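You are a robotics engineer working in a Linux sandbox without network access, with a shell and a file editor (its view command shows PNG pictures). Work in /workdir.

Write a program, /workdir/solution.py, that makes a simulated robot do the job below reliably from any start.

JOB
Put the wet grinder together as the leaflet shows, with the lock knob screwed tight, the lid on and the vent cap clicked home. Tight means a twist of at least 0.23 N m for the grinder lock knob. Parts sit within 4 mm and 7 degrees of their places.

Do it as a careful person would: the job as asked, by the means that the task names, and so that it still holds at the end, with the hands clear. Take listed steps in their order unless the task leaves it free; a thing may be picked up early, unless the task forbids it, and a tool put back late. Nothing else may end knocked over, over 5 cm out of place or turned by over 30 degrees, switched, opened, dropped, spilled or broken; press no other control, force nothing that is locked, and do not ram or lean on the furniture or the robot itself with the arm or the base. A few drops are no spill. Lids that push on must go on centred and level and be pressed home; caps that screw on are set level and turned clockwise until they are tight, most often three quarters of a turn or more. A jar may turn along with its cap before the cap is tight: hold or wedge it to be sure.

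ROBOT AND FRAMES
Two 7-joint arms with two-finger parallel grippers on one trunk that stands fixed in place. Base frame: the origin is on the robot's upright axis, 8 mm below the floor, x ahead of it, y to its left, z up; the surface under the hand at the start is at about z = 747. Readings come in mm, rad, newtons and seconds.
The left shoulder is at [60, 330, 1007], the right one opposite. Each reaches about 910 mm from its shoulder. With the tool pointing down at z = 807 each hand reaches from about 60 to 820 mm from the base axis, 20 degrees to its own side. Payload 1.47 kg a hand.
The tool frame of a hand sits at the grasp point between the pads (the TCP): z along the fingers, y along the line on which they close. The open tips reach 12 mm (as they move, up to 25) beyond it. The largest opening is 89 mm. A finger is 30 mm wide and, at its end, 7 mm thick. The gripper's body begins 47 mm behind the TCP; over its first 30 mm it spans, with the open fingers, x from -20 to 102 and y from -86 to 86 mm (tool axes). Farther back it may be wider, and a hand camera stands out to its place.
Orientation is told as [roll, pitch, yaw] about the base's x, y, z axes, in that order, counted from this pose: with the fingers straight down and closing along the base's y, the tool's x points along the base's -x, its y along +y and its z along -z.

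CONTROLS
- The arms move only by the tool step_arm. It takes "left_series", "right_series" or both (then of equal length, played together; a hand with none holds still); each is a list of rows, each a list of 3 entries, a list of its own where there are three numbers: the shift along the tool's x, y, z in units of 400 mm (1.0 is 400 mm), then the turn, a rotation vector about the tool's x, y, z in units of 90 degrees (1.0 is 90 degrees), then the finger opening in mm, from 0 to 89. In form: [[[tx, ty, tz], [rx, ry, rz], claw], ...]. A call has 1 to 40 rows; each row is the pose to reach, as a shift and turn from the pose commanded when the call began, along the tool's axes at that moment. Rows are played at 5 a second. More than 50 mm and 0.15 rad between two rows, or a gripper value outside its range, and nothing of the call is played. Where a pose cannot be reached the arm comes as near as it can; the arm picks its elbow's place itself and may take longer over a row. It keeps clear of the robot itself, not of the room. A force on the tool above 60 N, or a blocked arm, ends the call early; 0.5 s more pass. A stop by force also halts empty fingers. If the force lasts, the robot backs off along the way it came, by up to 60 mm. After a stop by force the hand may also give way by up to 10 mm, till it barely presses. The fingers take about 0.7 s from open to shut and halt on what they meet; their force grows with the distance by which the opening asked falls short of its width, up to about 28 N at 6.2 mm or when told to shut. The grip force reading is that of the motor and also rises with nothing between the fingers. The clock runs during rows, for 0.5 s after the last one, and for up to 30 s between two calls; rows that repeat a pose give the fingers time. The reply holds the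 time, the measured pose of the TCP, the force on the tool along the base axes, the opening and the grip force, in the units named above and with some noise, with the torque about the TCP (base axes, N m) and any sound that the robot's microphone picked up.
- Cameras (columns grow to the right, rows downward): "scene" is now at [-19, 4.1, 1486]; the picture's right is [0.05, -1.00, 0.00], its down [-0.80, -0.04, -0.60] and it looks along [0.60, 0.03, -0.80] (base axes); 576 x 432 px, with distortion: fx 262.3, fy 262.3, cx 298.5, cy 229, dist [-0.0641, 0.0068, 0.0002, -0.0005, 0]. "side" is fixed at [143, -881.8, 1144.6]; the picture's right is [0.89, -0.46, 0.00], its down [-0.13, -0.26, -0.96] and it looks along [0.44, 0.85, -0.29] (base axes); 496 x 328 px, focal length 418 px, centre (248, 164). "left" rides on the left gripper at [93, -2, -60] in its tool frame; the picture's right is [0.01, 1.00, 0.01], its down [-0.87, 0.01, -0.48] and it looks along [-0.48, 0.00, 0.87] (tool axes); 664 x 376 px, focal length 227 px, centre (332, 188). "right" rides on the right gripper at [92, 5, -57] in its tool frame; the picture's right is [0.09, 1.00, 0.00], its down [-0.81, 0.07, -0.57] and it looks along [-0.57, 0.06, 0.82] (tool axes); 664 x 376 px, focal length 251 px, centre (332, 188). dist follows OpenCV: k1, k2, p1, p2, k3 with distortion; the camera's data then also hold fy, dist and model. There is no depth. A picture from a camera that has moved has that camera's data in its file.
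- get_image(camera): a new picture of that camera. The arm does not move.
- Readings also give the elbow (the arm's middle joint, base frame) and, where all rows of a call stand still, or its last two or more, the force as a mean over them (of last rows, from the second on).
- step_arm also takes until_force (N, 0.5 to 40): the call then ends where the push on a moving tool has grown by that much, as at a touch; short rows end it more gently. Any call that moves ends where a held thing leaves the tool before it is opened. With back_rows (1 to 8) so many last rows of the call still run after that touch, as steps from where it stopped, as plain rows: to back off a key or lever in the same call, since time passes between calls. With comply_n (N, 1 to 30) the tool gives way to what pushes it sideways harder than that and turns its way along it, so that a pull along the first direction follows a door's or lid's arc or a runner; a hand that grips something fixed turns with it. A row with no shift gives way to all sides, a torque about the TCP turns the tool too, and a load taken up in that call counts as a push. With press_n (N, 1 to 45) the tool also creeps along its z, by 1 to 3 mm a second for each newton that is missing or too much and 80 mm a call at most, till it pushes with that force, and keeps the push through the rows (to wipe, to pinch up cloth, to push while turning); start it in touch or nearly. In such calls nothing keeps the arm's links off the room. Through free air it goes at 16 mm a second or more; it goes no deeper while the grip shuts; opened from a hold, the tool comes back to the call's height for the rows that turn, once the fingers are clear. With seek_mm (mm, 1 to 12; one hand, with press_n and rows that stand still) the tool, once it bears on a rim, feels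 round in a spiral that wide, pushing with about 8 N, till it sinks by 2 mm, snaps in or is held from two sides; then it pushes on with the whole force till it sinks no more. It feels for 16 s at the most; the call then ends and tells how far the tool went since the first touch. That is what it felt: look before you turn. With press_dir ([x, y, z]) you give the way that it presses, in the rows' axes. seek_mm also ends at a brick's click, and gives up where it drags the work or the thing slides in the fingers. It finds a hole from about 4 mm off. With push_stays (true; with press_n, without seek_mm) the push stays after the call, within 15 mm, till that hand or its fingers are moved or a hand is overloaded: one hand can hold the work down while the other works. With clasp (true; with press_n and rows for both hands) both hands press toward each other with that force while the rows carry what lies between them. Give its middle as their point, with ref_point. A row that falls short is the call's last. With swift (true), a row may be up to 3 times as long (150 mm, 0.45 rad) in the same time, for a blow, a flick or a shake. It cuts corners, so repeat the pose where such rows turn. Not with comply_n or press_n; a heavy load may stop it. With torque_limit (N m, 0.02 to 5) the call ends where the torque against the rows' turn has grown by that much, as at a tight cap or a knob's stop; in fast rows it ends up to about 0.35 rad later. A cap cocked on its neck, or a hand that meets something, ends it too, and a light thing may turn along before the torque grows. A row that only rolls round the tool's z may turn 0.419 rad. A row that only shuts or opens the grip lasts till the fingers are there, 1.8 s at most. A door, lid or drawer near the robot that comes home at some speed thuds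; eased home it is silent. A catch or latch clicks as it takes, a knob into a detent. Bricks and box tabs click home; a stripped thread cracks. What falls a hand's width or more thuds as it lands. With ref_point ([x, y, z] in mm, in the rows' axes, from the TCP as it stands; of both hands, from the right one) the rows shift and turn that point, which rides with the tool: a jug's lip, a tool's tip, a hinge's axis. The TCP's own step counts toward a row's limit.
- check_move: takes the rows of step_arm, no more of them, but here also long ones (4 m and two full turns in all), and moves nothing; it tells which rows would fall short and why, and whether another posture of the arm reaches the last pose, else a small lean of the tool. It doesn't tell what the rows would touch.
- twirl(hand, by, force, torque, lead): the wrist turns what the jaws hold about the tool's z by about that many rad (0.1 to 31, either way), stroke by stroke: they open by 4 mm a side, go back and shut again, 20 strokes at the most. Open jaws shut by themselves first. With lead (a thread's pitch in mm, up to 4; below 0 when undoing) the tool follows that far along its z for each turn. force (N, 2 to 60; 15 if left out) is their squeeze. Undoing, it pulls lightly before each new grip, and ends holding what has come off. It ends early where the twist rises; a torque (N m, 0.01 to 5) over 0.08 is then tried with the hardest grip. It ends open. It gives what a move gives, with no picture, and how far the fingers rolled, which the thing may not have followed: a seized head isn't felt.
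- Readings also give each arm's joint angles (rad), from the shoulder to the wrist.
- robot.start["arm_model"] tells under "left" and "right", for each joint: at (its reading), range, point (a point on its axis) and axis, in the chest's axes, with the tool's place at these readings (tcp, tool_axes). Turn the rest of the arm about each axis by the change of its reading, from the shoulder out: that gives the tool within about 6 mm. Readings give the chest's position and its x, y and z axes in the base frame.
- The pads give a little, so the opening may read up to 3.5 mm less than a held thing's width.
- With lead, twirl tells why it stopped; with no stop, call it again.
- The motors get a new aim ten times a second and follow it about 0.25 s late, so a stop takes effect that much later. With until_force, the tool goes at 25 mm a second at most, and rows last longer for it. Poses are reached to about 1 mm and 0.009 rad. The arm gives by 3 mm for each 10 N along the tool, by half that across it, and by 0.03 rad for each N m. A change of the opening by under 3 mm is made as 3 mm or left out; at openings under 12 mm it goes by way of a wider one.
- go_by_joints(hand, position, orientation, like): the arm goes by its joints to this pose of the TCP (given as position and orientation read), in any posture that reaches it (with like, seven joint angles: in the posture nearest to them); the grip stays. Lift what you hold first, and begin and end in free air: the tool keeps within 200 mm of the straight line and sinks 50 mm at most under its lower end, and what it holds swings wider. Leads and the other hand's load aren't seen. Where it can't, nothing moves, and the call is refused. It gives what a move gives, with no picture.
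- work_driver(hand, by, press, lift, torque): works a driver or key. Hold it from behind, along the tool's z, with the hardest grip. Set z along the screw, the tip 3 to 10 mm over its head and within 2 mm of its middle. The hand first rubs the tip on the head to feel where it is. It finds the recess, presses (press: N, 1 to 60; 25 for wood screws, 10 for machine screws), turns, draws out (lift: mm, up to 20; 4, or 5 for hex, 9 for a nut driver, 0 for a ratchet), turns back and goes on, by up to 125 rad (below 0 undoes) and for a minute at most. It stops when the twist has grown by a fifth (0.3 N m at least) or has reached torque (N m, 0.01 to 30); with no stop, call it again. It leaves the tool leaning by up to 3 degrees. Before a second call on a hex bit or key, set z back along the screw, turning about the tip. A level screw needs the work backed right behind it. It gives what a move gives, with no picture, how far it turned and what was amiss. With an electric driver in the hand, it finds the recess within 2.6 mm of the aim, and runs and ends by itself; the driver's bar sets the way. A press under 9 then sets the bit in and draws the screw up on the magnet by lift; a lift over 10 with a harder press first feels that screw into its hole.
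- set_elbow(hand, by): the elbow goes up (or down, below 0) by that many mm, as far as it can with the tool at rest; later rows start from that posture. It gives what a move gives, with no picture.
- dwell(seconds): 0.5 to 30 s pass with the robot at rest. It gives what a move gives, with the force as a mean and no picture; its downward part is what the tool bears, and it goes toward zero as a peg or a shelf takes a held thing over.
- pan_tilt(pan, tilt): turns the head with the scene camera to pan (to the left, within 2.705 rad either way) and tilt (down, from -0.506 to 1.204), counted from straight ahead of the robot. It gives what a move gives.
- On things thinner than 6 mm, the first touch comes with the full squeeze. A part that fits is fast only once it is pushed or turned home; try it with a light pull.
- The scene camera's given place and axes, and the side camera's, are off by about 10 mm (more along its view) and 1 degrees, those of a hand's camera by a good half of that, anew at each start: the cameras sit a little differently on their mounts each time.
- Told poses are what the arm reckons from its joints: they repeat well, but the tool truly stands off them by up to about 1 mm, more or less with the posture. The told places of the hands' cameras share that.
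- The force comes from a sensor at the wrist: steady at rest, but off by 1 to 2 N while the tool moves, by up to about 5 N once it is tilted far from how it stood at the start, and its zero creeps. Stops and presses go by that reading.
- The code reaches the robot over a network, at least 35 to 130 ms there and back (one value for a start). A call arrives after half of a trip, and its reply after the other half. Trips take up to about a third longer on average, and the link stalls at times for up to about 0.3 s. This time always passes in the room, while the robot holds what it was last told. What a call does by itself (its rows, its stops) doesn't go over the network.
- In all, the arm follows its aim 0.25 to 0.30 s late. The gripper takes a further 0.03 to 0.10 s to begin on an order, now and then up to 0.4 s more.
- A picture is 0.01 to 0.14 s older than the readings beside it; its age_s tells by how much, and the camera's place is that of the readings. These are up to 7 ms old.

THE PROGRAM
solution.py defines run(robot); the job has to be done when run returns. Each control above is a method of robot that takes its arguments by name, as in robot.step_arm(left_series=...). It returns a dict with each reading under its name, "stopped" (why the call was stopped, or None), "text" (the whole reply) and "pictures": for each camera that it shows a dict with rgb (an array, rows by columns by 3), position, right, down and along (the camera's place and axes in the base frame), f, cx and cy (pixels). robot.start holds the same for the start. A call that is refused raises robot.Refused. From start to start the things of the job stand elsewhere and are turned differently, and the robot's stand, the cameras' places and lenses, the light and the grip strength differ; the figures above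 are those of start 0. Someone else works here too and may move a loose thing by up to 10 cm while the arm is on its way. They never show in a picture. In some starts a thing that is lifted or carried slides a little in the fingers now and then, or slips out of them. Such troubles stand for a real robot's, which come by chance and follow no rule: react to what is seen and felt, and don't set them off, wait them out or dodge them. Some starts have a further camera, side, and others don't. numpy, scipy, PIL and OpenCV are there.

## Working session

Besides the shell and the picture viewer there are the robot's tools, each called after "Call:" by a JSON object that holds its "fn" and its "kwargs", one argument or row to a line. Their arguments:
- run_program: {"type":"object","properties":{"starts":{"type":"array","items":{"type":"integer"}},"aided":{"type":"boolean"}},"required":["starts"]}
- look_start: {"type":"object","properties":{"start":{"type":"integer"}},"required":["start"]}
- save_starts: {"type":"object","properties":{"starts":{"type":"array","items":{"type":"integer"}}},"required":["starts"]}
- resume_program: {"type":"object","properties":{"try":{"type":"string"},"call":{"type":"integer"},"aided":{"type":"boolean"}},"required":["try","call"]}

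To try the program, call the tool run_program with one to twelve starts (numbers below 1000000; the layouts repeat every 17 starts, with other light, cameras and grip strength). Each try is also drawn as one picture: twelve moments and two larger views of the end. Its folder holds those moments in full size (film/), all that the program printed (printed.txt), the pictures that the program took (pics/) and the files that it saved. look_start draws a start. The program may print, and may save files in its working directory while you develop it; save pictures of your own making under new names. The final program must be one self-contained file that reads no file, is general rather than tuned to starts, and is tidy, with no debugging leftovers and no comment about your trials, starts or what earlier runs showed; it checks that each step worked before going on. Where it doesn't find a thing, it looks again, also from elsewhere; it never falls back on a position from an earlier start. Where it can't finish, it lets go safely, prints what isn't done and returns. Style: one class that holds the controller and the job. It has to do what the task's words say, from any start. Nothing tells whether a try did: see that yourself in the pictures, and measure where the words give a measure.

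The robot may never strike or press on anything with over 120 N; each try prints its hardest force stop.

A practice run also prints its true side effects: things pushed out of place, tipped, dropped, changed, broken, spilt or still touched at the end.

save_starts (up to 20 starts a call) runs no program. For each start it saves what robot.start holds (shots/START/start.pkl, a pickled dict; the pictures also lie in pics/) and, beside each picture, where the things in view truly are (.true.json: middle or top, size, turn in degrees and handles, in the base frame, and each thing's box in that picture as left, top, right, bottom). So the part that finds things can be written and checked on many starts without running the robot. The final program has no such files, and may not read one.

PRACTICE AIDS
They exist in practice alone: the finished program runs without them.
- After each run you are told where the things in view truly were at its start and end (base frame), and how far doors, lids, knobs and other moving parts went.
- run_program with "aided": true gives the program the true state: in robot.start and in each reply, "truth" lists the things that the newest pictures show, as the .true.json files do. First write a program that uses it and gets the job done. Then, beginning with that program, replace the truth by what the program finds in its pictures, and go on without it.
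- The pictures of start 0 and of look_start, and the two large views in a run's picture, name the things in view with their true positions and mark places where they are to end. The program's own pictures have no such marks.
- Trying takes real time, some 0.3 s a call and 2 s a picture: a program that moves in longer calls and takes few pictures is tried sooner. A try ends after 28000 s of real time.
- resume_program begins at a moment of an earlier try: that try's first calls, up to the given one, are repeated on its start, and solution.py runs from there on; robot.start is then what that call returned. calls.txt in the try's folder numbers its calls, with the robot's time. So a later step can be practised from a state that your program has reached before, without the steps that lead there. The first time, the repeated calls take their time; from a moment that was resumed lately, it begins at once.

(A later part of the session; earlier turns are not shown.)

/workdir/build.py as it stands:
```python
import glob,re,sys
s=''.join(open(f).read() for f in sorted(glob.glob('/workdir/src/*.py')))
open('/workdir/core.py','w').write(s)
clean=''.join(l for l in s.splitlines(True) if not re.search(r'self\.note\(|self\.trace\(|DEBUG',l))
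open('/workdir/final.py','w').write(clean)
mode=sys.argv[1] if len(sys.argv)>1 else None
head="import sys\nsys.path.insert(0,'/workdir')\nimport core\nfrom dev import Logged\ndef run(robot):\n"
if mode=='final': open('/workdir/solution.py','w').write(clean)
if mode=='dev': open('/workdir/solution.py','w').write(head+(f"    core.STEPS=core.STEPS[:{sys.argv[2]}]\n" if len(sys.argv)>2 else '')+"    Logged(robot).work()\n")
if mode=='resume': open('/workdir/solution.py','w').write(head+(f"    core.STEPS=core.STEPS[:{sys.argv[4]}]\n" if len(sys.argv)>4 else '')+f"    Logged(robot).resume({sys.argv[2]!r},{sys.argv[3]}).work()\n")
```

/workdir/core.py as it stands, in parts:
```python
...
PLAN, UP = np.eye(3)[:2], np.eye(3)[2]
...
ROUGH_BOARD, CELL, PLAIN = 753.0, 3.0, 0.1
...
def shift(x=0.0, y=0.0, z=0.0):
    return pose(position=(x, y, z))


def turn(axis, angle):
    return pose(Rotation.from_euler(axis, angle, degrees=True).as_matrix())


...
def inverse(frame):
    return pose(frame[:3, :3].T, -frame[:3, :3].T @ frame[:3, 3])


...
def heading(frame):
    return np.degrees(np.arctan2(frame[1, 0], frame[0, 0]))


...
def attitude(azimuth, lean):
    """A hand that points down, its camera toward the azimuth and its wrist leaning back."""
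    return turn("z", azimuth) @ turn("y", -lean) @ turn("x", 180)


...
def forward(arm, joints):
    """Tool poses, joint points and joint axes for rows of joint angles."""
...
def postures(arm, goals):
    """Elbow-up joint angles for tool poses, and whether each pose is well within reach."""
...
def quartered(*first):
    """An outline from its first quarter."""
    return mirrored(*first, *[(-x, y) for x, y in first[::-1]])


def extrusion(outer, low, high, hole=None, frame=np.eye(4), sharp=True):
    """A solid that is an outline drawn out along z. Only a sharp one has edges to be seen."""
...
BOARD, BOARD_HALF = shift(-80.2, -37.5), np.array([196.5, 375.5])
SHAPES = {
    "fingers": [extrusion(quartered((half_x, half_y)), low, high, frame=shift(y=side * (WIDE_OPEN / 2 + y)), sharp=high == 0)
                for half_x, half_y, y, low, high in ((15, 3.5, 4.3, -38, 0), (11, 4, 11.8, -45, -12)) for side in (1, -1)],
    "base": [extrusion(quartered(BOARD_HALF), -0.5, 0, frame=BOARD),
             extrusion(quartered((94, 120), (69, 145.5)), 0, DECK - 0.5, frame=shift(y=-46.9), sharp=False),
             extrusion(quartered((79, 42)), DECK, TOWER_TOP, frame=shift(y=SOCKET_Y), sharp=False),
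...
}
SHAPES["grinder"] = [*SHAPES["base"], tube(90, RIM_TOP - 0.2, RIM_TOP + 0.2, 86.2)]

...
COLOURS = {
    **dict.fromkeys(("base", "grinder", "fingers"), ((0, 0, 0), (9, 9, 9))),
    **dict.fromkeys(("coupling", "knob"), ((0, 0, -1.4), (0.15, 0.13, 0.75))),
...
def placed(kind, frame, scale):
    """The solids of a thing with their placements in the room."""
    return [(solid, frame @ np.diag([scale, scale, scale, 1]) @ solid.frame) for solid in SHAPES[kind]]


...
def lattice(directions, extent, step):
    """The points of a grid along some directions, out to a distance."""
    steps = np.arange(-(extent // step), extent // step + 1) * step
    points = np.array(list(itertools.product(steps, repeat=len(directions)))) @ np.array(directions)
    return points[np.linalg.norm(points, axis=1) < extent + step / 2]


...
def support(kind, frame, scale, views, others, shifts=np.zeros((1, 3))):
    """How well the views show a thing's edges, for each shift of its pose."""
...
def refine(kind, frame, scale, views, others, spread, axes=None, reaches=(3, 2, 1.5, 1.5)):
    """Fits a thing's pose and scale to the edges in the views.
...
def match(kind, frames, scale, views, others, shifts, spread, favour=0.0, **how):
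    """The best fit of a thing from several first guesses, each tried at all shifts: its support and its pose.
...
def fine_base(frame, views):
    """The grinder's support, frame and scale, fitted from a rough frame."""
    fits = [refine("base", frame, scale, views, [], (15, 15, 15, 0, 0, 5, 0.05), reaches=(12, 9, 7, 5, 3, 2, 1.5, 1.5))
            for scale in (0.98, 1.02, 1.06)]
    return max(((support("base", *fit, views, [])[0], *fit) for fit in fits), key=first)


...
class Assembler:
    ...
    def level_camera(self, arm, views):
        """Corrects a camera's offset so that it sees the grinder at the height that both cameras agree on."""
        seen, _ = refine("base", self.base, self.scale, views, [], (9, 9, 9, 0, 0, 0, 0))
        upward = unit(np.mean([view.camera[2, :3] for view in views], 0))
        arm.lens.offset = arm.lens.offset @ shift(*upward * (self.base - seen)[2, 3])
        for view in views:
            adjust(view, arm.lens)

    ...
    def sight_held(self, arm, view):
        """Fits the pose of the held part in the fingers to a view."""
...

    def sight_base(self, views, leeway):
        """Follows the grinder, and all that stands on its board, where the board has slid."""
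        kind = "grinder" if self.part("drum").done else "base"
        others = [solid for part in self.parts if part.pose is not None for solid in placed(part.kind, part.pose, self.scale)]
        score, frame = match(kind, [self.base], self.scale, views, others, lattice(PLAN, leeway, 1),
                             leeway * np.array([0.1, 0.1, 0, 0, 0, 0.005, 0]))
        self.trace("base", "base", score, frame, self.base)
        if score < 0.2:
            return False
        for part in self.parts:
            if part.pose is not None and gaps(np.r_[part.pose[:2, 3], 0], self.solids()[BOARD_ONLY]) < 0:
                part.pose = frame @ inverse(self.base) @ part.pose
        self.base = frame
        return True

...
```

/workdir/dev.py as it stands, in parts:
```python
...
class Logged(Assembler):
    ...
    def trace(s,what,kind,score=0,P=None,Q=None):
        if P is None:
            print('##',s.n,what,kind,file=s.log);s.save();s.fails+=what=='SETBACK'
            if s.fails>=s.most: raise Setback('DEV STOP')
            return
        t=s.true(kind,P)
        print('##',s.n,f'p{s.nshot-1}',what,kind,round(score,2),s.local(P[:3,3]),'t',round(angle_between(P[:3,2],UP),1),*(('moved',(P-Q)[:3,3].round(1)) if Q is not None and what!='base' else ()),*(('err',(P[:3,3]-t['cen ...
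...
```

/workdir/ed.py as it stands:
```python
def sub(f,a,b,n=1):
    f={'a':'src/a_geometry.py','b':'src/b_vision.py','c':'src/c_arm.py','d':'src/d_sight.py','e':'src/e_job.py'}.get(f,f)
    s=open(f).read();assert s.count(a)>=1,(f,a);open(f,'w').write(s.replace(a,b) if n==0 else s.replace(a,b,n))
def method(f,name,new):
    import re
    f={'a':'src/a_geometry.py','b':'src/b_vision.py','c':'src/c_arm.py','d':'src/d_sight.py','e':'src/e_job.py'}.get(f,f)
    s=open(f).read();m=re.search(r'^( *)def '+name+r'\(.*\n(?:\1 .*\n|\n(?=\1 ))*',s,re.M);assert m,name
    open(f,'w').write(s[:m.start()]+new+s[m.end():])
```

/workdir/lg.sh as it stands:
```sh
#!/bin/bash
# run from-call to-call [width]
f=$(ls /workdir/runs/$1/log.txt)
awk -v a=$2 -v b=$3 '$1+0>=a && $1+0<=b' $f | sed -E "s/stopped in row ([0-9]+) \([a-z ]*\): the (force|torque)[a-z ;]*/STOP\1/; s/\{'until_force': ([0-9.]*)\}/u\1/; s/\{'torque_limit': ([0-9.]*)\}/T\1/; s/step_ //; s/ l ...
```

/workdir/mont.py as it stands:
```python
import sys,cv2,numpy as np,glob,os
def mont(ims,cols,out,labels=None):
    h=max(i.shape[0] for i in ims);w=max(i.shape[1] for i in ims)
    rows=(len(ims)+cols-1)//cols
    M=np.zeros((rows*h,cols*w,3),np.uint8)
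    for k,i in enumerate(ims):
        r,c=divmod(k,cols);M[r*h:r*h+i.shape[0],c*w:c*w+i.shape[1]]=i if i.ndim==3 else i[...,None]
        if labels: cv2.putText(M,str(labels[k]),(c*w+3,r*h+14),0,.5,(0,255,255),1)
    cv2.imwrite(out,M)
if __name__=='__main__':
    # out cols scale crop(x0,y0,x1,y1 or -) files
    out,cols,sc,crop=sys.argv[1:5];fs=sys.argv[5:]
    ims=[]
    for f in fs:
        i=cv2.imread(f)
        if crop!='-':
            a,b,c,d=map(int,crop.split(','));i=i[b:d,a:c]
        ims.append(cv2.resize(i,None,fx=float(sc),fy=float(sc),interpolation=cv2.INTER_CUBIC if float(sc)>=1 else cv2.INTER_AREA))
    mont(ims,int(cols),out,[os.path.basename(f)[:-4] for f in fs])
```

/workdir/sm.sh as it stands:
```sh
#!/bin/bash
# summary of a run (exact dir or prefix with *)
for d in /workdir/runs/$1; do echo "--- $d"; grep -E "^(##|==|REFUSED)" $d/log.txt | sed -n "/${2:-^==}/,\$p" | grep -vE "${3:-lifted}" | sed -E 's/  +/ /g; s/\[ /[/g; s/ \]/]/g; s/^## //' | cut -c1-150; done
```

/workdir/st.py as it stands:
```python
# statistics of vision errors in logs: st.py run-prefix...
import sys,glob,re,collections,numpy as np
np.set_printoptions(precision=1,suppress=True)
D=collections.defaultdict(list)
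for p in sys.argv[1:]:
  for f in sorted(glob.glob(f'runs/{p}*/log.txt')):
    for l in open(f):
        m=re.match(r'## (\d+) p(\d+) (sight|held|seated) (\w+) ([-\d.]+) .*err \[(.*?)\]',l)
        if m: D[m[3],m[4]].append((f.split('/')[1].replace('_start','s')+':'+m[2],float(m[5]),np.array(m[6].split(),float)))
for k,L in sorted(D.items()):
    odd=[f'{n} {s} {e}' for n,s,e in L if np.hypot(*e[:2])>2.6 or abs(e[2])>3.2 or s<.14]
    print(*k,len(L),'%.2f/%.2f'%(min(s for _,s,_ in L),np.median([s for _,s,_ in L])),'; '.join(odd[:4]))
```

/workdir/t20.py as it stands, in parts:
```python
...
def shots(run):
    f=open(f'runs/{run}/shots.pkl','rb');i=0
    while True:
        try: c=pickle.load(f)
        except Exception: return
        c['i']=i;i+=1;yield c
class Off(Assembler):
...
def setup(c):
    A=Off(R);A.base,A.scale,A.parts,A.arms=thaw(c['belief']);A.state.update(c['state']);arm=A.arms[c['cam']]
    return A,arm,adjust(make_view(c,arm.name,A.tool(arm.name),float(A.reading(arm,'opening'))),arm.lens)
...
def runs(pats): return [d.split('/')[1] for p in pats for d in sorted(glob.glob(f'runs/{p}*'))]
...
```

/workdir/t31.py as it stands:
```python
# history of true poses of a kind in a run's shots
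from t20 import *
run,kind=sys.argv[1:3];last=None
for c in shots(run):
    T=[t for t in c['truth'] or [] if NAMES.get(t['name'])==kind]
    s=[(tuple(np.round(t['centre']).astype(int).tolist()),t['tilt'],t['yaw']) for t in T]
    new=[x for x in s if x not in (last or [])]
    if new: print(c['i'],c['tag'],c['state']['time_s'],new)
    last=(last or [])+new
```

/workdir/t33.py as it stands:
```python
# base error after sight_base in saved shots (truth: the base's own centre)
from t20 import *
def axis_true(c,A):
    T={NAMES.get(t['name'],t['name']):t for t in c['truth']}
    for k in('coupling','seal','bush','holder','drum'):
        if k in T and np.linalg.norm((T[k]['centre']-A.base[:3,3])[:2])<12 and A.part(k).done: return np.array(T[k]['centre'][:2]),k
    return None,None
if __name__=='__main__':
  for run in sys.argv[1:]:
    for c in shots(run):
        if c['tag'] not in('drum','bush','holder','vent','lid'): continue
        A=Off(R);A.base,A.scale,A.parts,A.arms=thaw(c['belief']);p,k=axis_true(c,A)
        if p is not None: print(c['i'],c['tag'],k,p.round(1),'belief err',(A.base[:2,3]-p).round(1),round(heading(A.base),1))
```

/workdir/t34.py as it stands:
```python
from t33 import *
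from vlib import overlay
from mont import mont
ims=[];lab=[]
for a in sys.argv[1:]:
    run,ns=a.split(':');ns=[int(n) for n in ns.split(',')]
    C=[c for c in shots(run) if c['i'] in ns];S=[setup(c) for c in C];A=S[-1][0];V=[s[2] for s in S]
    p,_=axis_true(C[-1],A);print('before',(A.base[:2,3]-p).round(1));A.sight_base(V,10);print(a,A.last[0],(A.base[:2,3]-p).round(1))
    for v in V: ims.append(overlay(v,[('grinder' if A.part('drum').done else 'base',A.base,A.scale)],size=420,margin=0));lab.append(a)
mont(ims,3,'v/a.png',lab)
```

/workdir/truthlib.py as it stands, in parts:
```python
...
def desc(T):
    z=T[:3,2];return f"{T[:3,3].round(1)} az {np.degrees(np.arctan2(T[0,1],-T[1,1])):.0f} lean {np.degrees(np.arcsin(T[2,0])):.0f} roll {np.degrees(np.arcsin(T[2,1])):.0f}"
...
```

```bash
cd /workdir && cat > e1.py <<'E'
from ed import *
sub('b','''    "base": [extrusion(quartered(BOARD_HALF), -0.5, 0, frame=BOARD),
             extrusion(quartered((94''','''    "base": [extrusion(quartered((94''')
sub('b','''SHAPES["grinder"] = [''','''SHAPES["bench"] = [*SHAPES["base"], extrusion(quartered(BOARD_HALF), -0.5, 0, frame=BOARD)]
SHAPES["grinder"] = [''')
sub('b','("base", "grinder", "fingers")','("base", "bench", "grinder", "fingers")')
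sub('b','refine("base", frame, scale','refine("bench", frame, scale')
sub('b','support("base", *fit','support("bench", *fit')
sub('d','refine("base", self.base','refine("bench", self.base')
method('d','sight_base','''    def sight_base(self, views, leeway):
        """Follows the grinder, with all that is on it, where it has slid."""
        kind = "grinder" if self.part("drum").done else "base"
        known = [part for part in self.parts if part.pose is not None]
        others = [solid for part in known for solid in placed(part.kind, part.pose, self.scale)]
        score, frame = match(kind, [self.base], self.scale, views, others, lattice(PLAN, leeway, 1),
                             (0.5, 0.5, 0, 0, 0, 0.05, 0), favour=0.3)
        self.trace("base", "base", score, frame, self.base)
        if score > 2 * PLAIN:
            for part in known:
                if part.done:
                    part.pose = frame @ inverse(self.base) @ part.pose
            self.base = frame
''')
E
python e1.py && python build.py && grep -n '"base"\|"grinder"' src/*.py | cut -c1-140; cat > t36.py <<'E'
from t33 import *
import collections
rng=np.random.default_rng(0)
for run in runs(sys.argv[1:]):
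    ids={int(m.group(1)) for l in open(f'runs/{run}/log.txt') if (m:=re.match(r'## \d+ p(\d+) base',l))}
    for c in shots(run):
        if c['i'] not in ids: continue
        A,arm,v=setup(c);p,k=axis_true(c,A)
        if p is None or np.linalg.norm((v.camera-A.base)[:2,3])>230: continue
        if arm.held: A.sight_held(arm,v)
        d=rng.uniform(-4,4,2);b0=A.base;A.base=A.base.copy();A.base[:2,3]=p+d
        for q in A.parts:
            if q.done: q.pose=A.base@inverse(b0)@q.pose
        A.sight_base([v],8);e=A.last[1][:2,3]-p
        print(run[2:].replace('_start','s'),c['i'],c['tag'],'H' if arm.held else 'L',round(A.last[0],2),round(float(np.hypot(*e)),1),e.round(1),round(heading(A.last[1])-heading(b0),2),flush=True)
E
export OMP_NUM_THREADS=1; (python t36.py 026_start1 > v/b1.txt 2>&1 & python t36.py 026_start[2-9] > v/b2.txt 2>&1; wait); cat v/b1.txt v/b2.txt | awk '{k=$3" "$4; n[k]++; s[k]+=$6*$6; if(!(k in m)||$5<m[k])m[k]=$5; if($6>2.6) o[k]=o[k]" "$1":"$2"("$5","$6")"} END{for(k in n) print k,n[k],"min",m[k],"rms",sqrt(s[k]/n[k]),o[k]}' | sort | cut -c1-200
```

```text
src/b_vision.py:44:    "base": [extrusion(quartered((94, 120), (69, 145.5)), 0, DECK - 0.5, frame=shift(y=-46.9), sharp=False),
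src/b_vision.py:69:SHAPES["bench"] = [*SHAPES["base"], extrusion(quartered(BOARD_HALF), -0.5, 0, frame=BOARD)]
src/b_vision.py:70:SHAPES["grinder"] = [*SHAPES["base"], tube(90, RIM_TOP - 0.2, RIM_TOP + 0.2, 86.2)]
src/b_vision.py:74:    **dict.fromkeys(("base", "bench", "grinder", "fingers"), ((0, 0, 0), (9, 9, 9))),
src/d_sight.py:34:        solids = placed("base", self.base, self.scale)[1:]
src/d_sight.py:179:        kind = "grinder" if self.part("drum").done else "base"
src/d_sight.py:184:        self.trace("base", "base", score, frame, self.base)
bush H 16 min 0.38 rms 1.14182 
bush L 12 min 0.28 rms 1.08474 
collar H 7 min 0.45 rms 1.2089 
collar L 7 min 0.41 rms 1.08233 
coupling H 12 min 0.39 rms 3.06974  6s12:19(0.39,9.7)
coupling L 12 min 0.35 rms 1.13944 
drum L 13 min 0.22 rms 2.50507  6s1:31(0.33,3.5) 6s15:30(0.33,3.4) 6s2:23(0.33,3.5) 6s5:23(0.29,2.9) 6s9:24(0.31,2.9)
holder H 11 min 0.44 rms 1.29369 
holder L 12 min 0.37 rms 0.886002 
keeper H 7 min 0.46 rms 1.3443 
keeper L 7 min 0.39 rms 0.965105 
knob H 9 min 0.48 rms 1.19954 
knob L 23 min 0.49 rms 1.55326 
lid H 3 min 0.44 rms 0.83865 
lid L 3 min 0.42 rms 0.778888 
spring H 7 min 0.47 rms 1.21244 
spring L 7 min 0.4 rms 1.03303 
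stone H 23 min 0.31 rms 1.14797 
stone L 1 min 0.49 rms 0.9 
vent H 5 min 0.31 rms 2.01544  6s12:95(0.31,2.7)
vent L 22 min 0.4 rms 1.95762  6s2:73(0.54,2.8) 6s2:74(0.52,2.8) 6s2:75(0.52,2.7) 6s2:77(0.51,3.0) 6s2:78(0.52,2.8) 6s2:80(0.53,2.8)
wiper H 21 min 0.42 rms 1.14767 
wiper L 28 min 0.34 rms 1.20327 
```

```bash
cd /workdir && grep "6s12 \(19\|20\|95\|96\) " v/b1.txt; grep -E "p1[4-9] |p20 " runs/026_start12/log.txt | sed -E 's/  +/ /g' | cut -c1-130; python t31.py 026_start12 seal; grep "passed its" runs/026_start12/log.txt | cut -c1-100; ./sm.sh 026_start3 | grep -B3 -A1 "SETBACK" | cut -c1-170; ./sm.sh 026_start2 "== .* knob" "lifted|base base|sight" | head -12 | cut -c1-130; ./sm.sh 026_start6 "== .* knob" "lifted|base base|sight" | head -6 | cut -c1-130
```

```text
6s12 19 coupling H 0.39 9.7 [9.5 2. ] 0.0
6s12 20 coupling L 0.43 1.0 [1.  0.1] -0.0
6s12 95 vent H 0.31 2.7 [ 1.9 -1.9] 0.0
6s12 96 vent L 0.49 1.8 [ 0.3 -1.7] 0.0
## 58 p14 held seal 0.3 [-28.6 -16.6 268. ] t 0.1 moved [ 0.7 0.5 -1.1] err [ 1.3 0. -0.2] tilt 0
## 58 p14 base base 0.41 [ 0.9 -1.2 -0. ] t 0.0
## 88 p15 base base 0.38 [-2.5 -5.2 -0. ] t 0.0
## 88 p15 seated seal 0.5 [ 0. -0.1 57.6] t 0.0 moved [ 0. -0.1 0.8] err [0.9 0.3 0.1] tilt 1
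## 93 p16 sight coupling 0.3 [-242.1 312.9 8.5] t 0.0 err [-0.1 0.5 0.5] tilt 0
## 98 p17 sight coupling 0.35 [-242.1 312.7 8.5] t 0.0 err [-0.1 0.4 0.5] tilt 0
## 101 p18 sight coupling 0.34 [-241.8 312.7 8.5] t 0.0 err [0.2 0.4 0.5] tilt 0
## 109 p19 held coupling 0.43 [ 24.2 24.2 271.3] t 0.1 moved [ 0. 0. -0.5] err [ 0.2 -0.3 -0.7] tilt 0
## 109 p19 base base 0.35 [3.4 0.7 0. ] t 0.0
## 159 p20 base base 0.4 [-3.4 -0.8 -0. ] t 0.0
## 159 p20 seated coupling 0.3 [-0.1 -0. 70. ] t 0.0 moved [-0. -0. -1.] err [ 0.9 -0.9 -1.1] tilt 0
0 survey 10.0 [((443, 231, 748), 0, -118.0)]
14 seal 113.6 [((552, 43, 1019), 0, -7.0)]
15 seal 163.1 [((579, 56, 802), 1, -9.0)]
20 coupling 261.7 [((579, 56, 802), 0, -9.0)]
25 drum 312.4 [((579, 57, 802), 0, -9.0)]
29 bush 404.1 [((579, 56, 801), 0, -9.0)]
30 bush 489.7 [((580, 56, 801), 0, -9.0)]
36 bush 582.9 [((580, 57, 801), 0, -9.0)]
106 lid 1743.9 [((580, 57, 801), 0, -7.0)]
76 144.5 step_ l [568.8  52.5 821.7] az 40 lean 59 roll 2 F [-0.2, -1.7, 2.7] [0.1, 0.36, 0.31] o 34
79 149.7 step_ l [568.2  47.6 821.2] az 42 lean 60 roll 1 F [3.1, -3.7, 1.6] [0.01, 0.15, 0.44] o 33
199 p26 seated drum 0.35 [-0.1 0. 125.5] t 0.2 moved [-0.1 0. 0.2] err [0.4 0.4 -1.2] tilt 0
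== 199 bush sim 336.5 real 687 calls 476
REFUSED the robot refused a move (it found no way there; nothing moved) {'hand': 'right', 'position': [345.31704949687077, 173.31608059484284, 854.160
204 SETBACK the right hand was stopped on its way
215 p29 base base 0.57 [-1.7 0.4 0.] t 0.0
--
REFUSED the robot refused a move (it found no way there; nothing moved) {'hand': 'right', 'position': [289.4478795711699, 74.31194677991344, 896.81269
REFUSED the robot refused a move (it found no way there; nothing moved) {'hand': 'right', 'position': [348.6753741587435, 178.67718948493922, 816.8126
REFUSED the robot refused a move (it found no way there; nothing moved) {'hand': 'right', 'position': [313.3097184784755, 139.39960869774984, 863.8409
228 SETBACK the right hand was stopped on its way
238 p32 base base 0.57 [-0.3 -0.1 0.] t 0.0
--- /workdir/runs/026_start2
== 429 knob sim 687.9 real 1190 calls 941
446 p60 held knob 0.41 [-29.6 17.2 277.9] t 0.1 moved [0.4 -0.2 1.] err [0.6 -0. 1.6] tilt 1
448 knob hover [-0.2 0.2 246.6] err [1.2 -0.5 1.4] tilt 1 yaw 176.0
488 knob lowered False 10.2/0 l az -26 lean 25 roll 0 [0.6 -0.4 226.4] err [1. -0.1 1.3] tilt 0 yaw 175.0
492 p61 held knob 0.4 [-29.7 16.6 278.4] t 0.1 moved [0. -0. 0.1] err [0.7 -0.1 2.1] tilt 0
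494 knob hover [0. -0.1 247.3] err [0.3 0.2 2.1] tilt 0 yaw 175.0
537 knob lowered False 10.1/0 l az -26 lean 25 roll 0 [0.5 -0.2 226.5] err [0.8 0.1 1.4] tilt 0 yaw 175.0
538 SETBACK the knob sticks above its place
557 p64 find w0.70 next[(0.27, 0.23)] knob 0.32 [-289.4 -331.2 2.8] t 13.4 err [0.9 0.6 1.5] tilt 10
572 p67 held knob 0.22 [-30.7 -17.8 276.4] t 0.1 moved [-0.4 -0.3 -1.2] err [0.4 -0.4 0.1] tilt 4
574 knob hover [-0. -0. 247.4] err [0. -0.6 0.2] tilt 4 yaw 68.0
--- /workdir/runs/026_start6
== 448 knob sim 687.5 real 1133 calls 908
464 p61 held knob 0.32 [-30.2 -17.3 277.7] t 0.3 moved [0.5 0.4 0.6] err [1.9 -0.2 0.3] tilt 0
466 knob hover [-0.4 0.4 246.5] err [1.7 0.5 0.] tilt 1 yaw 46.0
473 knob lowered True 8.6/0 r az 38 lean 28 roll -0 [-0.2 0.7 225.9] err [1.9 -0.2 0.4] tilt 0 yaw 48.0
480 p62 seated knob 0.28 [-0.1 0.1 226.6] t 0.0 moved [-0.1 0.1 9.3] err [0.9 -1.9 1.1] tilt 0
```

```bash
cd /workdir && grep -h REFUSED runs/02[3-6]*/log.txt | grep position | python -c "
import sys,ast
from t20 import *
A=Off(R)
for l in sys.stdin:
    d=ast.literal_eval(l[l.index('{'):]);arm=A.arms[d['hand']];T,P,_=forward(arm,np.array([d['like']]))
    print(l[33:55],d['hand'][0],desc(T[0]),np.round(d['like'],1),'wrist',P[0,5].round(),'elb',P[0,3].round())
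"; ./lg.sh 026_start3 199 205; ./lg.sh 026_start3 216 229; ./sm.sh 026_start3 "== .* bush" | grep "bush lowered"; ./lg.sh 026_start3 239 250 | head -8; python t34.py 026_start12:19
```

```text
(it found no way there l [ 619.5    6.7 1051.1] az -1 lean 40 roll -0 [ 0.6  0.2 -0.   1.8 -0.6  0.6  1. ] wrist [ 431.   74. 1214.] elb [ 148.  269. 1285.]
(it found no way there l [ 619.5    6.7 1052.6] az -1 lean 40 roll -0 [ 0.6  0.2 -0.   1.8 -0.6  0.6  1. ] wrist [ 431.   74. 1215.] elb [ 147.  269. 1285.]
(it found no way there r [ 709.7    8.4 1052.8] az -33 lean 60 roll 0 [ 0.8  0.7 -0.2  1.1 -1.   1.2  1.6] wrist [ 492.   61. 1181.] elb [ 223. -165. 1193.]
(it found no way there l [ 706.4  -41.9 1052.7] az 27 lean 60 roll 0 [ 0.9  0.7 -0.2  1.1 -1.   1.1  1.6] wrist [ 483.  -69. 1179.] elb [ 219.  162. 1194.]
(it found no way there l [ 628.7    4.7 1038.3] az 58 lean 55 roll 0 [ 0.9  0.9 -0.2  0.8 -0.8  1.7  1.8] wrist [ 465. -120. 1194.] elb [ 225.  134. 1158.]
(it found no way there l [ 617.2  -78.8 1058.4] az -101 lean 60 roll 0 [ 0.2  0.6  0.2  1.3  1.   1.2 -1.7] wrist [ 584.  139. 1192.] elb [ 261.  274. 1219.]
(it found no way there l [ 648.5  109.1 1041.8] az -118 lean 52 roll -0 [-0.   0.9  0.2  0.7  0.7  1.9 -1.8] wrist [ 669.  304. 1210.] elb [ 325.  326. 1143.]
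(it found no way there l [ 449.9   40.1 1036.1] az -15 lean 30 roll 0 [ 0.6 -0.3  0.1  2.3 -0.3  0.7  0.6] wrist [ 291.  129. 1219.] elb [  26.  344. 1302.]
(it found no way there l [ 555.6 -131.5 1061.6] az -67 lean 20 roll 4 [ 0.4  0.5  0.5  1.2 -0.   1.1 -0.4] wrist [ 481.    1. 1270.] elb [ 227.  242. 1237.]
(it found no way there r [345.4 173.3 854.3] az -3 lean 56 roll -1 [ 1.4  0.5 -0.   1.9 -1.3  1.   2.3] wrist [ 166.  123. 1034.] elb [  99. -151. 1242.]
(it found no way there r [289.5  74.3 896.9] az -60 lean 46 roll -13 [ 1.4  0.4  0.   1.8 -0.7  1.5  2.8] wrist [ 155.  150. 1104.] elb [  94. -163. 1251.]
(it found no way there r [289.5  74.3 896.9] az -60 lean 46 roll -13 [ 1.4  0.4  0.   1.8 -0.7  1.5  2.8] wrist [ 155.  150. 1104.] elb [  94. -163. 1251.]
(it found no way there r [289.5  74.3 896.9] az -60 lean 46 roll -13 [ 1.4  0.4  0.   1.8 -0.7  1.5  2.8] wrist [ 155.  150. 1104.] elb [  94. -163. 1251.]
(it found no way there r [289.5  74.3 896.9] az -60 lean 46 roll -13 [ 1.4  0.4  0.   1.8 -0.7  1.5  2.8] wrist [ 155.  150. 1104.] elb [  94. -163. 1251.]
(it found no way there r [348.8 178.7 816.9] az -60 lean 46 roll -13 [ 1.4  1.  -0.1  1.2 -0.6  1.5  2.6] wrist [ 206.  253. 1019.] elb [ 115.  -66. 1134.]
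(it found no way there r [313.4 139.4 863.9] az -56 lean 49 roll -15 [ 1.7  0.8 -0.5  1.5 -0.5  1.5  2.6] wrist [ 153.  214. 1052.] elb [  49.  -93. 1187.]
200 r [ 330.6 -500.1 1089.3] az -30 20 0 F [-0.6,0.1,-0.2] [-0.02,-0.08,0.01] o 59.8 0.0 
201 go_by l [ 330. 499.9 1090.3] az 30 20 0 F [0.6,0.1,0.1] [-0.03,0.08,0.01] o 88.9 0.0 
202 go_by r [285.7 68.8 892.9] az -3 56 -1 F [-0.6,-0.3,0.6] [0.02,0.0,0.03] o 59.8 0.1 
204 r [333.8 151.8 862.1] az -3 56 -1 F [-0.9,-0.7,0.6] [0.06,-0.02,0.09] o 59.8 0.1 {'right hand out of reach,approached as far a
205 go_by r [274.7 47.4 942.4] az -3 56 -1 F [-0.7,-0.3,0.6] [0.02,-0.01,0.05] o 59.8 0.0 
216 r [ 330.2 -499.6 1090. ] az -30 20 0 F [-0.3,0.1,0.3] [-0.01,-0.03,0.01] o 59.8 0.0 
217 go_by l [ 330. 500.4 1089.7] az 30 20 0 F [0.5,0.0,0.0] [-0.01,0.06,0.02] o 88.9 0.2 
219 go_by r [ 445. -241.4 1014.3] az -51 17 11 F [-1.0,-0.2,0.3] [0.04,-0.14,0.07] o 59.8 0.0 
221 go_by r [407.7 -72.5 960.5] az -60 33 8 F [-0.5,0.1,0.2] [0.02,-0.06,0.04] o 59.8 0.1 
223 go_by r [358.5 6.3 929.5] az -61 41 -1 F [-0.7,-0.3,0.3] [0.08,-0.07,0.08] o 59.8 0.0 
225 r [290. 74.6 897.2] az -60 45 -13 F [-0.2,-1.0,0.9] [0.17,0.01,0.09] o 59.8 0.0 
228 r [289.9 75.5 896.5] az -60 45 -13 F [-0.7,-1.0,0.5] [0.14,-0.06,0.13] o 59.8 0.0 {'right hand out of reach,approached as far 
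229 go_by r [ 329.4 -500.3 1090.4] az -30 20 0 F [-0.5,-0.3,0.6] [0.05,-0.05,0.03] o 59.8 0.0 
263 bush lowered True 45.0/45 r az 28 lean 30 roll 0 [0.3 -0.4 147.9] err [-0.1 0.3 -1.5] tilt 2 yaw -107.0
239 r [ 329.8 -500.2 1090.3] az -30 20 0 F [-0.4,0.0,0.3] [0.0,-0.05,0.02] o 59.8 0.1 
240 go_by l [ 329.5 500.3 1090. ] az 30 20 0 F [0.4,0.2,-0.1] [-0.02,0.04,0.03] o 88.9 0.2 
241 go_by r [289.5 70.9 897.7] az -43 40 -10 F [-0.4,-1.0,0.1] [0.12,-0.06,0.1] o 59.8 0.0 
242 go_by r [349.7 175.7 817.8] az -43 40 -10 F [-0.5,-0.4,0.5] [0.1,-0.04,0.09] o 59.8 0.0 
245 r [351.1 174.3 792.6] az -43 40 -9 F [-0.7,-0.7,0.4] [0.1,-0.07,0.1] o 55.4 0.0 
248 r [351.4 173.4 771.8] az -43 41 -9 F [-0.7,-0.8,0.3] [0.1,-0.06,0.11] o 55.4 0.1 u3 
249 r [351.3 174.5 767.6] az -43 40 -9 F [-0.6,-0.6,0.5] [0.1,-0.04,0.09] o 55.4 0.1 u3 
250 r [351.2 173.6 767.6] az -43 41 -9 F [-0.5,-0.9,0.3] [0.12,-0.05,0.1] o 40.7 23.2 
before [0.9 0.3]
026_start12:19 0.251171403801409 [0.6 0.4]
```

View /workdir/v/a.png

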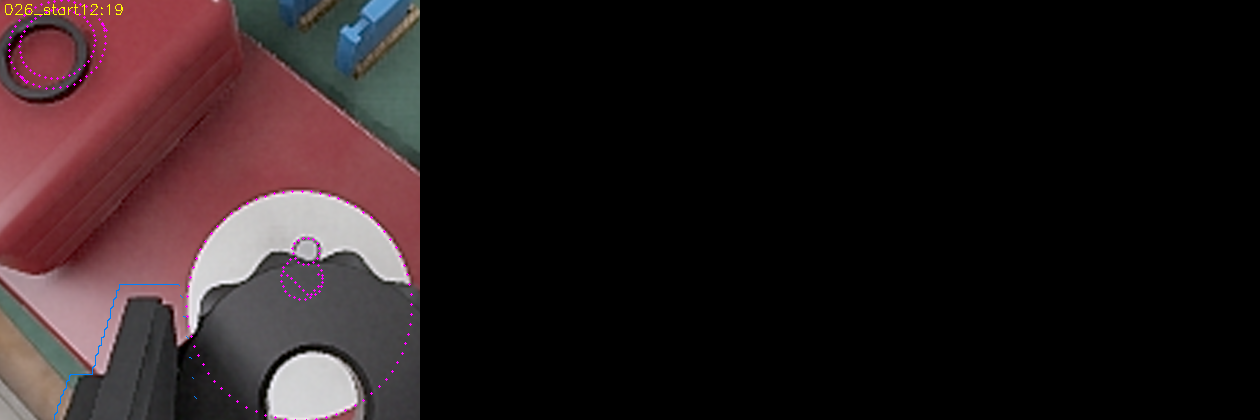

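```bash
cd /workdir && cat > t37.py <<'E'
import re,glob,numpy as np
from truthlib import *
L=[]
for f in glob.glob('runs/02[2-6]*/log.txt'):
    for l in open(f):
        m=re.match(r'(\d+) \S+ (go_by|step_) (\w) \[(.*?)\] az (\S+) lean (\S+) roll (\S+)',l)
        if not m: continue
        p=np.array(m[4].split(),float);az,le,ro=map(float,m.group(5,6,7))
        if abs(ro)>3: continue
        T=shift(*p)@attitude(az,le);q=np.array([p-d*T[:3,2] for d in(190,250)])
        for s in(1,-1):
            d=np.hypot(q[:,0]-60,q[:,1]-330*s);k=d.argmin()
            if d[k]<215: L.append((round(d[k]),round(q[k,2]),'own' if (m[3]=='l')==(s==1) else 'other',m[2],'OUT' if 'out of reach' in l else ''))
seen=set()
for x in sorted(L):
    k=(x[0]//15,x[1]//60,*x[2:])
    if k not in seen and x[1]<1200: print(*x,end='; ')
    seen.add(k)
E
python t37.py; cat fake.py | head -70
```

```text
160 1091 other go_by ; 161 1052 other go_by ; 161 1061 other step_ ; 162 1001 other step_ ; 162 1135 own go_by ; 162 1135 own step_ ; 165 1051 other go_by ; 165 1135 own go_by ; 167 1001 other step_ ; 167 1026 other step_ ; 167 1091 other go_by ; 173 1154 own go_by ; 173 1154 own step_ ; 180 1002 other step_ OUT; 188 969 other step_ ; 188 1020 other go_by ; 189 1023 other step_ ; 194 1189 own go_by ; 198 1191 own go_by ; 203 1054 own go_by ; 210 1183 own go_by ; 213 1071 own go_by ; # kinematic stand-in for the robot: checks the planning on real and random layouts.  fake.py real | seed0 n
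import sys,copy,glob,io,contextlib,time,traceback
from t20 import *
import core
def track(arm,j,goal):
    j=j.copy()
    for _ in range(12):
        f,p,a=forward(arm,j[None]);e=np.r_[(goal[:3,3]-f[0,:3,3])/300,Rotation.from_matrix(goal[:3,:3]@f[0,:3,:3].T).as_rotvec()]
        if np.linalg.norm(e)<.001: break
        J=np.c_[np.cross(a[0],f[0,:3,3]-p[0])/300,a[0]].T
        j=np.clip(j+J.T@np.linalg.solve(J@J.T+.001*np.eye(6),e),arm.limits[:,0]+.05,arm.limits[:,1]-.05)
    return j,np.linalg.norm(e)<.01
class Fake(Off):
    def __init__(s,belief):
        super().__init__(R);s.base,s.scale,s.parts,s.arms=thaw(belief);s.out=[];s.info=[]
        for a in s.arms.values(): s.put(a,a.rest,postures(a,a.rest)[0][0]);a.aim=a.rest
    def put(s,a,T,j):
        s.state[a.name+'_position']=T[:3,3];s.state[a.name+'_orientation']=Rotation.from_matrix(T[:3,:3]@np.diag([-1.,1,-1])).as_euler('xyz');s.state[a.name+'_joint angles']=j
    def follow(s,a,poses,**k):
        j=s.reading(a,'joint angles')
        for P,Q in zip([a.aim,*poses],poses):
            assert distance(P,Q)<=50 and Rotation.from_matrix(P[:3,:3].T@Q[:3,:3]).magnitude()<.15 and len(poses)<=40
            j,ok=track(a,j,Q)
            if not ok: s.out.append('REACH:'+s.kind+':'+[f.name for f in traceback.extract_stack() if f.name not in('glide','nudge','follow')][-1]);a.aim=P;return False
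            s.put(a,Q,j)
        a.aim=poses[-1];s.state[a.name+'_opening']=a.width if a.held else a.claw;return True
    def call(s,control,hand,position,orientation,like):
        a=s.arms[hand];j=np.array(like)
        if j[5]<-.2 or abs(j-s.reading(a,'joint angles')).max()>3: raise Setback('refused')
        s.put(a,pose(Rotation.from_euler('xyz',orientation).as_matrix()@np.diag([-1.,1,-1]),position),j);return {'stopped':None}
    def survey(s): pass
    def picture(s,a): return 1
    def sight(s,*a): pass
    def sight_held(s,*a): pass
    def sight_base(s,*a): return True
    def sight_seated(s,part,seat,views):
        if part.kind!='seal': part.pose=seat
        return True
    def find_again(s,part,*a,**k): return part.pose is not None
    def seize(s,a,part,hold):
        a.held,a.hold,a.width=part,inverse(hold.tool),hold.width;a.source=a.aim@a.hold;s.grip(a,hold.width-10)
    def lower(s,a,final,short):
        s.heard='snap';s.info.append(f"{a.held.kind[:3]}{a.name[0].upper()}{desc(final).split('lean ')[1].replace(' roll ','/').replace('/-0','').replace('/0','')}"+(f'+{short}' if short else ''))
        return s.glide(a,shift(z=short)@final)
    def screw(s,a):
        k=a.held;k.pose,a.held=a.aim@a.hold,None;ax=s.base[:3,3];st,n=s.strokes(a,k,ax);s.info.append(f'stroke{n}')
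        e=a.aim;s.orbit(a,ax,heading(st@inverse(a.aim)));s.orbit(a,ax,-n-24);s.orbit(a,ax,heading(e@inverse(a.aim)))
    def stopover(s,*a):
        r=super().stopover(*a);s.info.append('PIVOT');return r
    def trace(s,what,kind,*a):
        s.out.append(s.kind+': '+what[:3]+' '+kind)
        if len(s.out)>2: raise Setback('stop')
    def mount(s,kind): s.kind=kind;super().mount(kind)
def real(): return {f.split('start')[1].split('/')[0]:open(f,'rb').read() for f in sorted(glob.glob('runs/02[4-9]*/state4[0-4].pkl')+glob.glob('runs/03*/state4[0-4].pkl'))}
def layout(seed):
    g=np.random.default_rng(seed);A=Fake(open('runs/024_start0/state42.pkl','rb').read());A.scale=g.uniform(.97,1.06)
    A.base=shift(g.uniform(575,760),g.uniform(-135,140),g.uniform(742,761))@turn('z',g.uniform(-12,12))
    for p in A.parts: p.pose=None
    ys={'stone':[4,101],'wiper':[-130.5,-84]}
    for p in sorted(A.parts,key=lambda p:p.kind not in('drum','lid','stone','wiper')):
        k=p.kind;h=KINDS[k].half;y0=ys[k].pop() if k in ys else 0
        for _ in range(999):
            if k=='stone': x,y,a=-159+g.normal(0,3),y0+g.normal(0,5),g.choice([-90,90])+g.normal(0,3)
            elif k=='wiper': x,y,a=-156+g.normal(0,5),y0+g.normal(0,12),g.choice([0,0,0,0,180])+g.normal(0,6)
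            elif k in('drum','lid'): x,y,a=g.uniform(-20,70),(g.uniform(255,345) if k=='drum' else g.uniform(-440,-295)),0
            else: x,y,a=g.uniform(-300,-110),(g.uniform(50,365) if k in('seal','coupling','bush','holder') else g.uniform(-460,-140)),g.uniform(0,360)
            if k not in('stone','wiper','drum','lid') and g.random()<.08: y=g.uniform(-460,365)
            b=(abs(np.array([x,y])-BOARD[:2,3])-BOARD_HALF).max()
            if 0<b<h[0]:
                if k not in('drum','lid'): continue
```

```bash
cd /workdir && cat > t37.py <<'E'
from t20 import *
A=Off(R);L=[]
def frame(p,az,le,ro):
    from scipy.optimize import least_squares
    def T(x): return shift(*p)@attitude(x[0],x[1])@turn('x',x[2])
    def f(x):
        M=T(x);return [(np.degrees(np.arctan2(M[0,1],-M[1,1]))-az+180)%360-180,np.degrees(np.arcsin(M[2,0]))-le,np.degrees(np.arcsin(M[2,1]))-ro]
    return T(least_squares(f,[az,le,0]).x) if abs(ro)>2 else T([az,le,0])
def dist(arm,j):
    P=forward(arm,j)[1][0];q=np.linspace(P[3],P[5],5);return np.hypot(q[:,0]+19,q[:,1]).round()
seen=set()
for f in glob.glob('runs/02[2-6]*/log.txt'):
    for l in open(f):
        m=re.match(r'(\d+) \S+ (go_by) (\w) \[(.*?)\] az (\S+) lean (\S+) roll (\S+)',l)
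        if not m: continue
        p=np.array(m[4].split(),float);arm=A.arms['left' if m[3]=='l' else 'right']
        k=(m[3],*(p//15),m[5])
        if p[1]*arm.side>30 or k in seen: continue
        seen.add(k);T=frame(p,*map(float,m.group(5,6,7)));j=postures(arm,T)[0];d=dist(arm,j);L.append((d.min(),d,m[3],desc(T),j[0].round(1)))
for x in sorted(L,key=first)[:7]: print(*x[1:])
for j in([1.4,.5,0,1.9,-1.3,1,2.3],[1.4,.4,0,1.8,-.7,1.5,2.8],[1.4,1,-.1,1.2,-.6,1.5,2.6]): print(dist(A.arms['right'],np.array([j])))
E
python t37.py
```

```text
[310. 242. 179. 130. 112.] r [274.7  47.4 942.4] az -3 lean 56 roll 0 [ 1.3 -0.1  0.2  2.4 -1.1  1.1  2.2]
[266. 207. 158. 127. 130.] r [285.7  68.8 892.9] az -3 lean 56 roll 0 [ 1.3  0.1  0.1  2.4 -1.2  1.1  2.4]
[240. 186. 153. 155. 192.] r [289.5  70.9 897.7] az -43 lean 40 roll -10 [ 1.3  0.2  0.1  2.  -0.7  1.3  2.6]
[169. 159. 184. 234. 297.] r [349.7 175.7 817.8] az -43 lean 40 roll -10 [ 1.4  0.7 -0.1  1.6 -0.7  1.2  2.5]
[162. 165. 206. 268. 339.] r [289.7 321.4 811.7] az -1 lean 16 roll 0 [ 1.3  0.9 -0.   1.2 -0.3  1.   1.5]
[162. 166. 208. 269. 340.] r [292.4 320.4 805.5] az -1 lean 16 roll 0 [ 1.3  0.9 -0.   1.2 -0.3  1.   1.5]
[169. 163. 200. 263. 336.] r [291.1 321.5 971.7] az 2 lean 15 roll 0 [ 1.3  0.8 -0.   0.9 -0.2  1.4  1.3]
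[183. 144. 135. 162. 211.]
[201. 151. 135. 163. 219.]
[144. 153. 197. 260. 331.]
```

```bash
cd /workdir; grep -B3 "REFUSED.*farther" runs/026_start13/log.txt | cut -c1-170; grep -h "lid lowered\|knob lowered\|holder lowered\|drum lowered" runs/02[4-6]*/log.txt | awk '{a[$3]=a[$3]" "$6} END{for(k in a) print k,a[k]}' | sed 's/\/0//g'; python st.py 026 | cut -c1-220
```

```text
69 132.3 step_ l [667.8  89.9 931.6] az -110 lean 60 roll -1 F [1.8, -0.9, 11.6] [0.03, 0.02, -0.02] o 33.3 27.8   
70 134.3 step_ l [667.8  89.7 921.4] az -111 lean 60 roll -0 F [0.8, -0.1, 11.9] [0.01, 0.04, -0.03] o 33.3 28.1   
71 138.0 step_ l [668.6  89.  906.9] az -116 lean 60 roll -0 F [-5.9, 0.1, 13.5] [0.08, 0.15, -0.06] o 33.3 28.3   {'left hand out of reach, approached as far as the arm 
REFUSED the robot refused a move (row 1 steps farther than a row can; nothing moved) {'left_series': [[[-0.050279906972392895, 0.007941655240377371, 0.027808732125783137]
drum  10.6 15.9 6.9 6.2 3.7 0.1 1.5 6.7 3.7 4.4 4.2 0.6 3.9 1.8 0.9 1.3 0.9 -0.0 4.7 2.6 5.7 2.1
lid  -1.3 -0.9 0.7 2.0 -0.4 -0.4
knob  4.8 7.4 -2.6 -1.9 -2.6 -3.0 -2.4 -2.3 -2.8 -2.5 -2.4 7.2 6.8 7.5 12.0 11.6 10.7 11.4 11.7 11.7 11.7 12.0 10.8 7.2 8.7 10.2 10.1 8.1 7.0 8.6 11.3 11.6 11.9 11.8 11.4 12.4 11.2 11.5 11.0 8.8
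holder  -0.1 0.4 -0.3 0.3 0.8 1.0 -0.0 -0.1 0.1 3.1 -0.1 1.0 0.6 0.9 -0.5 0.3 0.2 0.3
held bush 16 0.33/0.40 
held collar 7 0.21/0.24 
held coupling 12 0.24/0.36 
held drum 12 0.27/0.32 
held holder 11 0.18/0.30 
held keeper 7 0.37/0.43 
held knob 9 0.22/0.30 
held lid 3 0.14/0.18 
held seal 14 0.30/0.34 
held spring 7 0.18/0.22 
held stone 23 0.11/0.25 026s1:44 0.11 [ 0.2 -1.3 -1.1]; 026s5:42 0.25 [-0.5  2.6  1.2]
held vent 5 0.31/0.46 
held wiper 21 0.12/0.31 026s1:66 0.12 [ 0.9 -0.2  0.1]; 026s1:74 0.16 [ 2.8  0.4 -1.8]; 026s12:67 0.36 [-3.5 -0.5 -6.9]; 026s6:41 0.39 [ 3.  -0.3 -1.6]
seated bush 12 0.19/0.25 026s2:27 0.25 [ 2.6 -1.4 -3.6]
seated collar 7 0.21/0.23 026s6:58 0.21 [ 0.3 -2.7  2.4]
seated coupling 12 0.28/0.31 
seated drum 13 0.17/0.35 026s1:31 0.32 [-0.9  3.5  1.2]; 026s12:25 0.17 [ 4.4 -5.3 -2.3]; 026s5:23 0.29 [ 1.9 -2.1  0.2]
seated holder 11 0.29/0.32 
seated keeper 7 0.28/0.36 
seated knob 23 0.26/0.30 
seated lid 3 0.15/0.17 026s12:106 0.15 [-2.2 -4.3 -9.7]; 026s3:78 0.17 [-1.9 -0.2 -4.2]
seated seal 18 0.39/0.46 
seated spring 7 0.28/0.34 
seated vent 23 0.13/0.31 026s12:96 0.21 [-2.6 -0.8 -3.4]; 026s12:97 0.15 [-4.7 -1.7 -3.4]; 026s12:98 0.13 [-9.6 -2.2  2.3]
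seated wiper 20 0.22/0.30 026s12:68 0.22 [-0.1 -3.5 -4.7]; 026s9:46 0.35 [0.3 0.7 7.7]; 026s9:47 0.34 [0.3 0.6 3.6]
sight bush 28 0.37/0.58 
sight collar 15 0.00/0.44 026s12:80 0.0 [-74.2  15.2   0.1]
sight coupling 27 0.30/0.36 
sight drum 28 0.29/0.38 026s15:27 0.37 [ 2.4  1.1 -0.4]
sight holder 69 0.00/0.38 026s1:44 0.0 [ 4.5 -4.2 -1. ]; 026s1:60 0.0 [ 1.3  6.4 -1. ]; 026s1:66 0.08 [-2.2 -0.5 -1. ]; 026s1:74 0.01 [-9.6  1.1 -1. ]
sight keeper 15 0.41/0.49 
sight knob 16 0.23/0.34 026s11:61 0.35 [-0.8  2.6  0.2]
sight lid 7 0.09/0.24 026s12:99 0.09 [ -1.5  -3.9 -11.6]
sight seal 30 0.02/0.60 026s1:13 0.02 [  4.  -26.4   7.3]
sight spring 15 0.24/0.30 
sight stone 50 0.15/0.20 026s5:41 0.22 [-0.6  2.7  1.6]; 026s8:34 0.17 [-0.2  2.8  0. ]
sight vent 11 0.33/0.42 
sight wiper 74 0.05/0.44 026s1:65 0.43 [ 2.7  0.9 -1.3]; 026s1:71 0.4 [ 2.8 -0.2 -1.3]; 026s1:73 0.4 [ 2.6  0.3 -1.3]; 026s11:39 0.48 [ 1.1  3.  -0.3]
```

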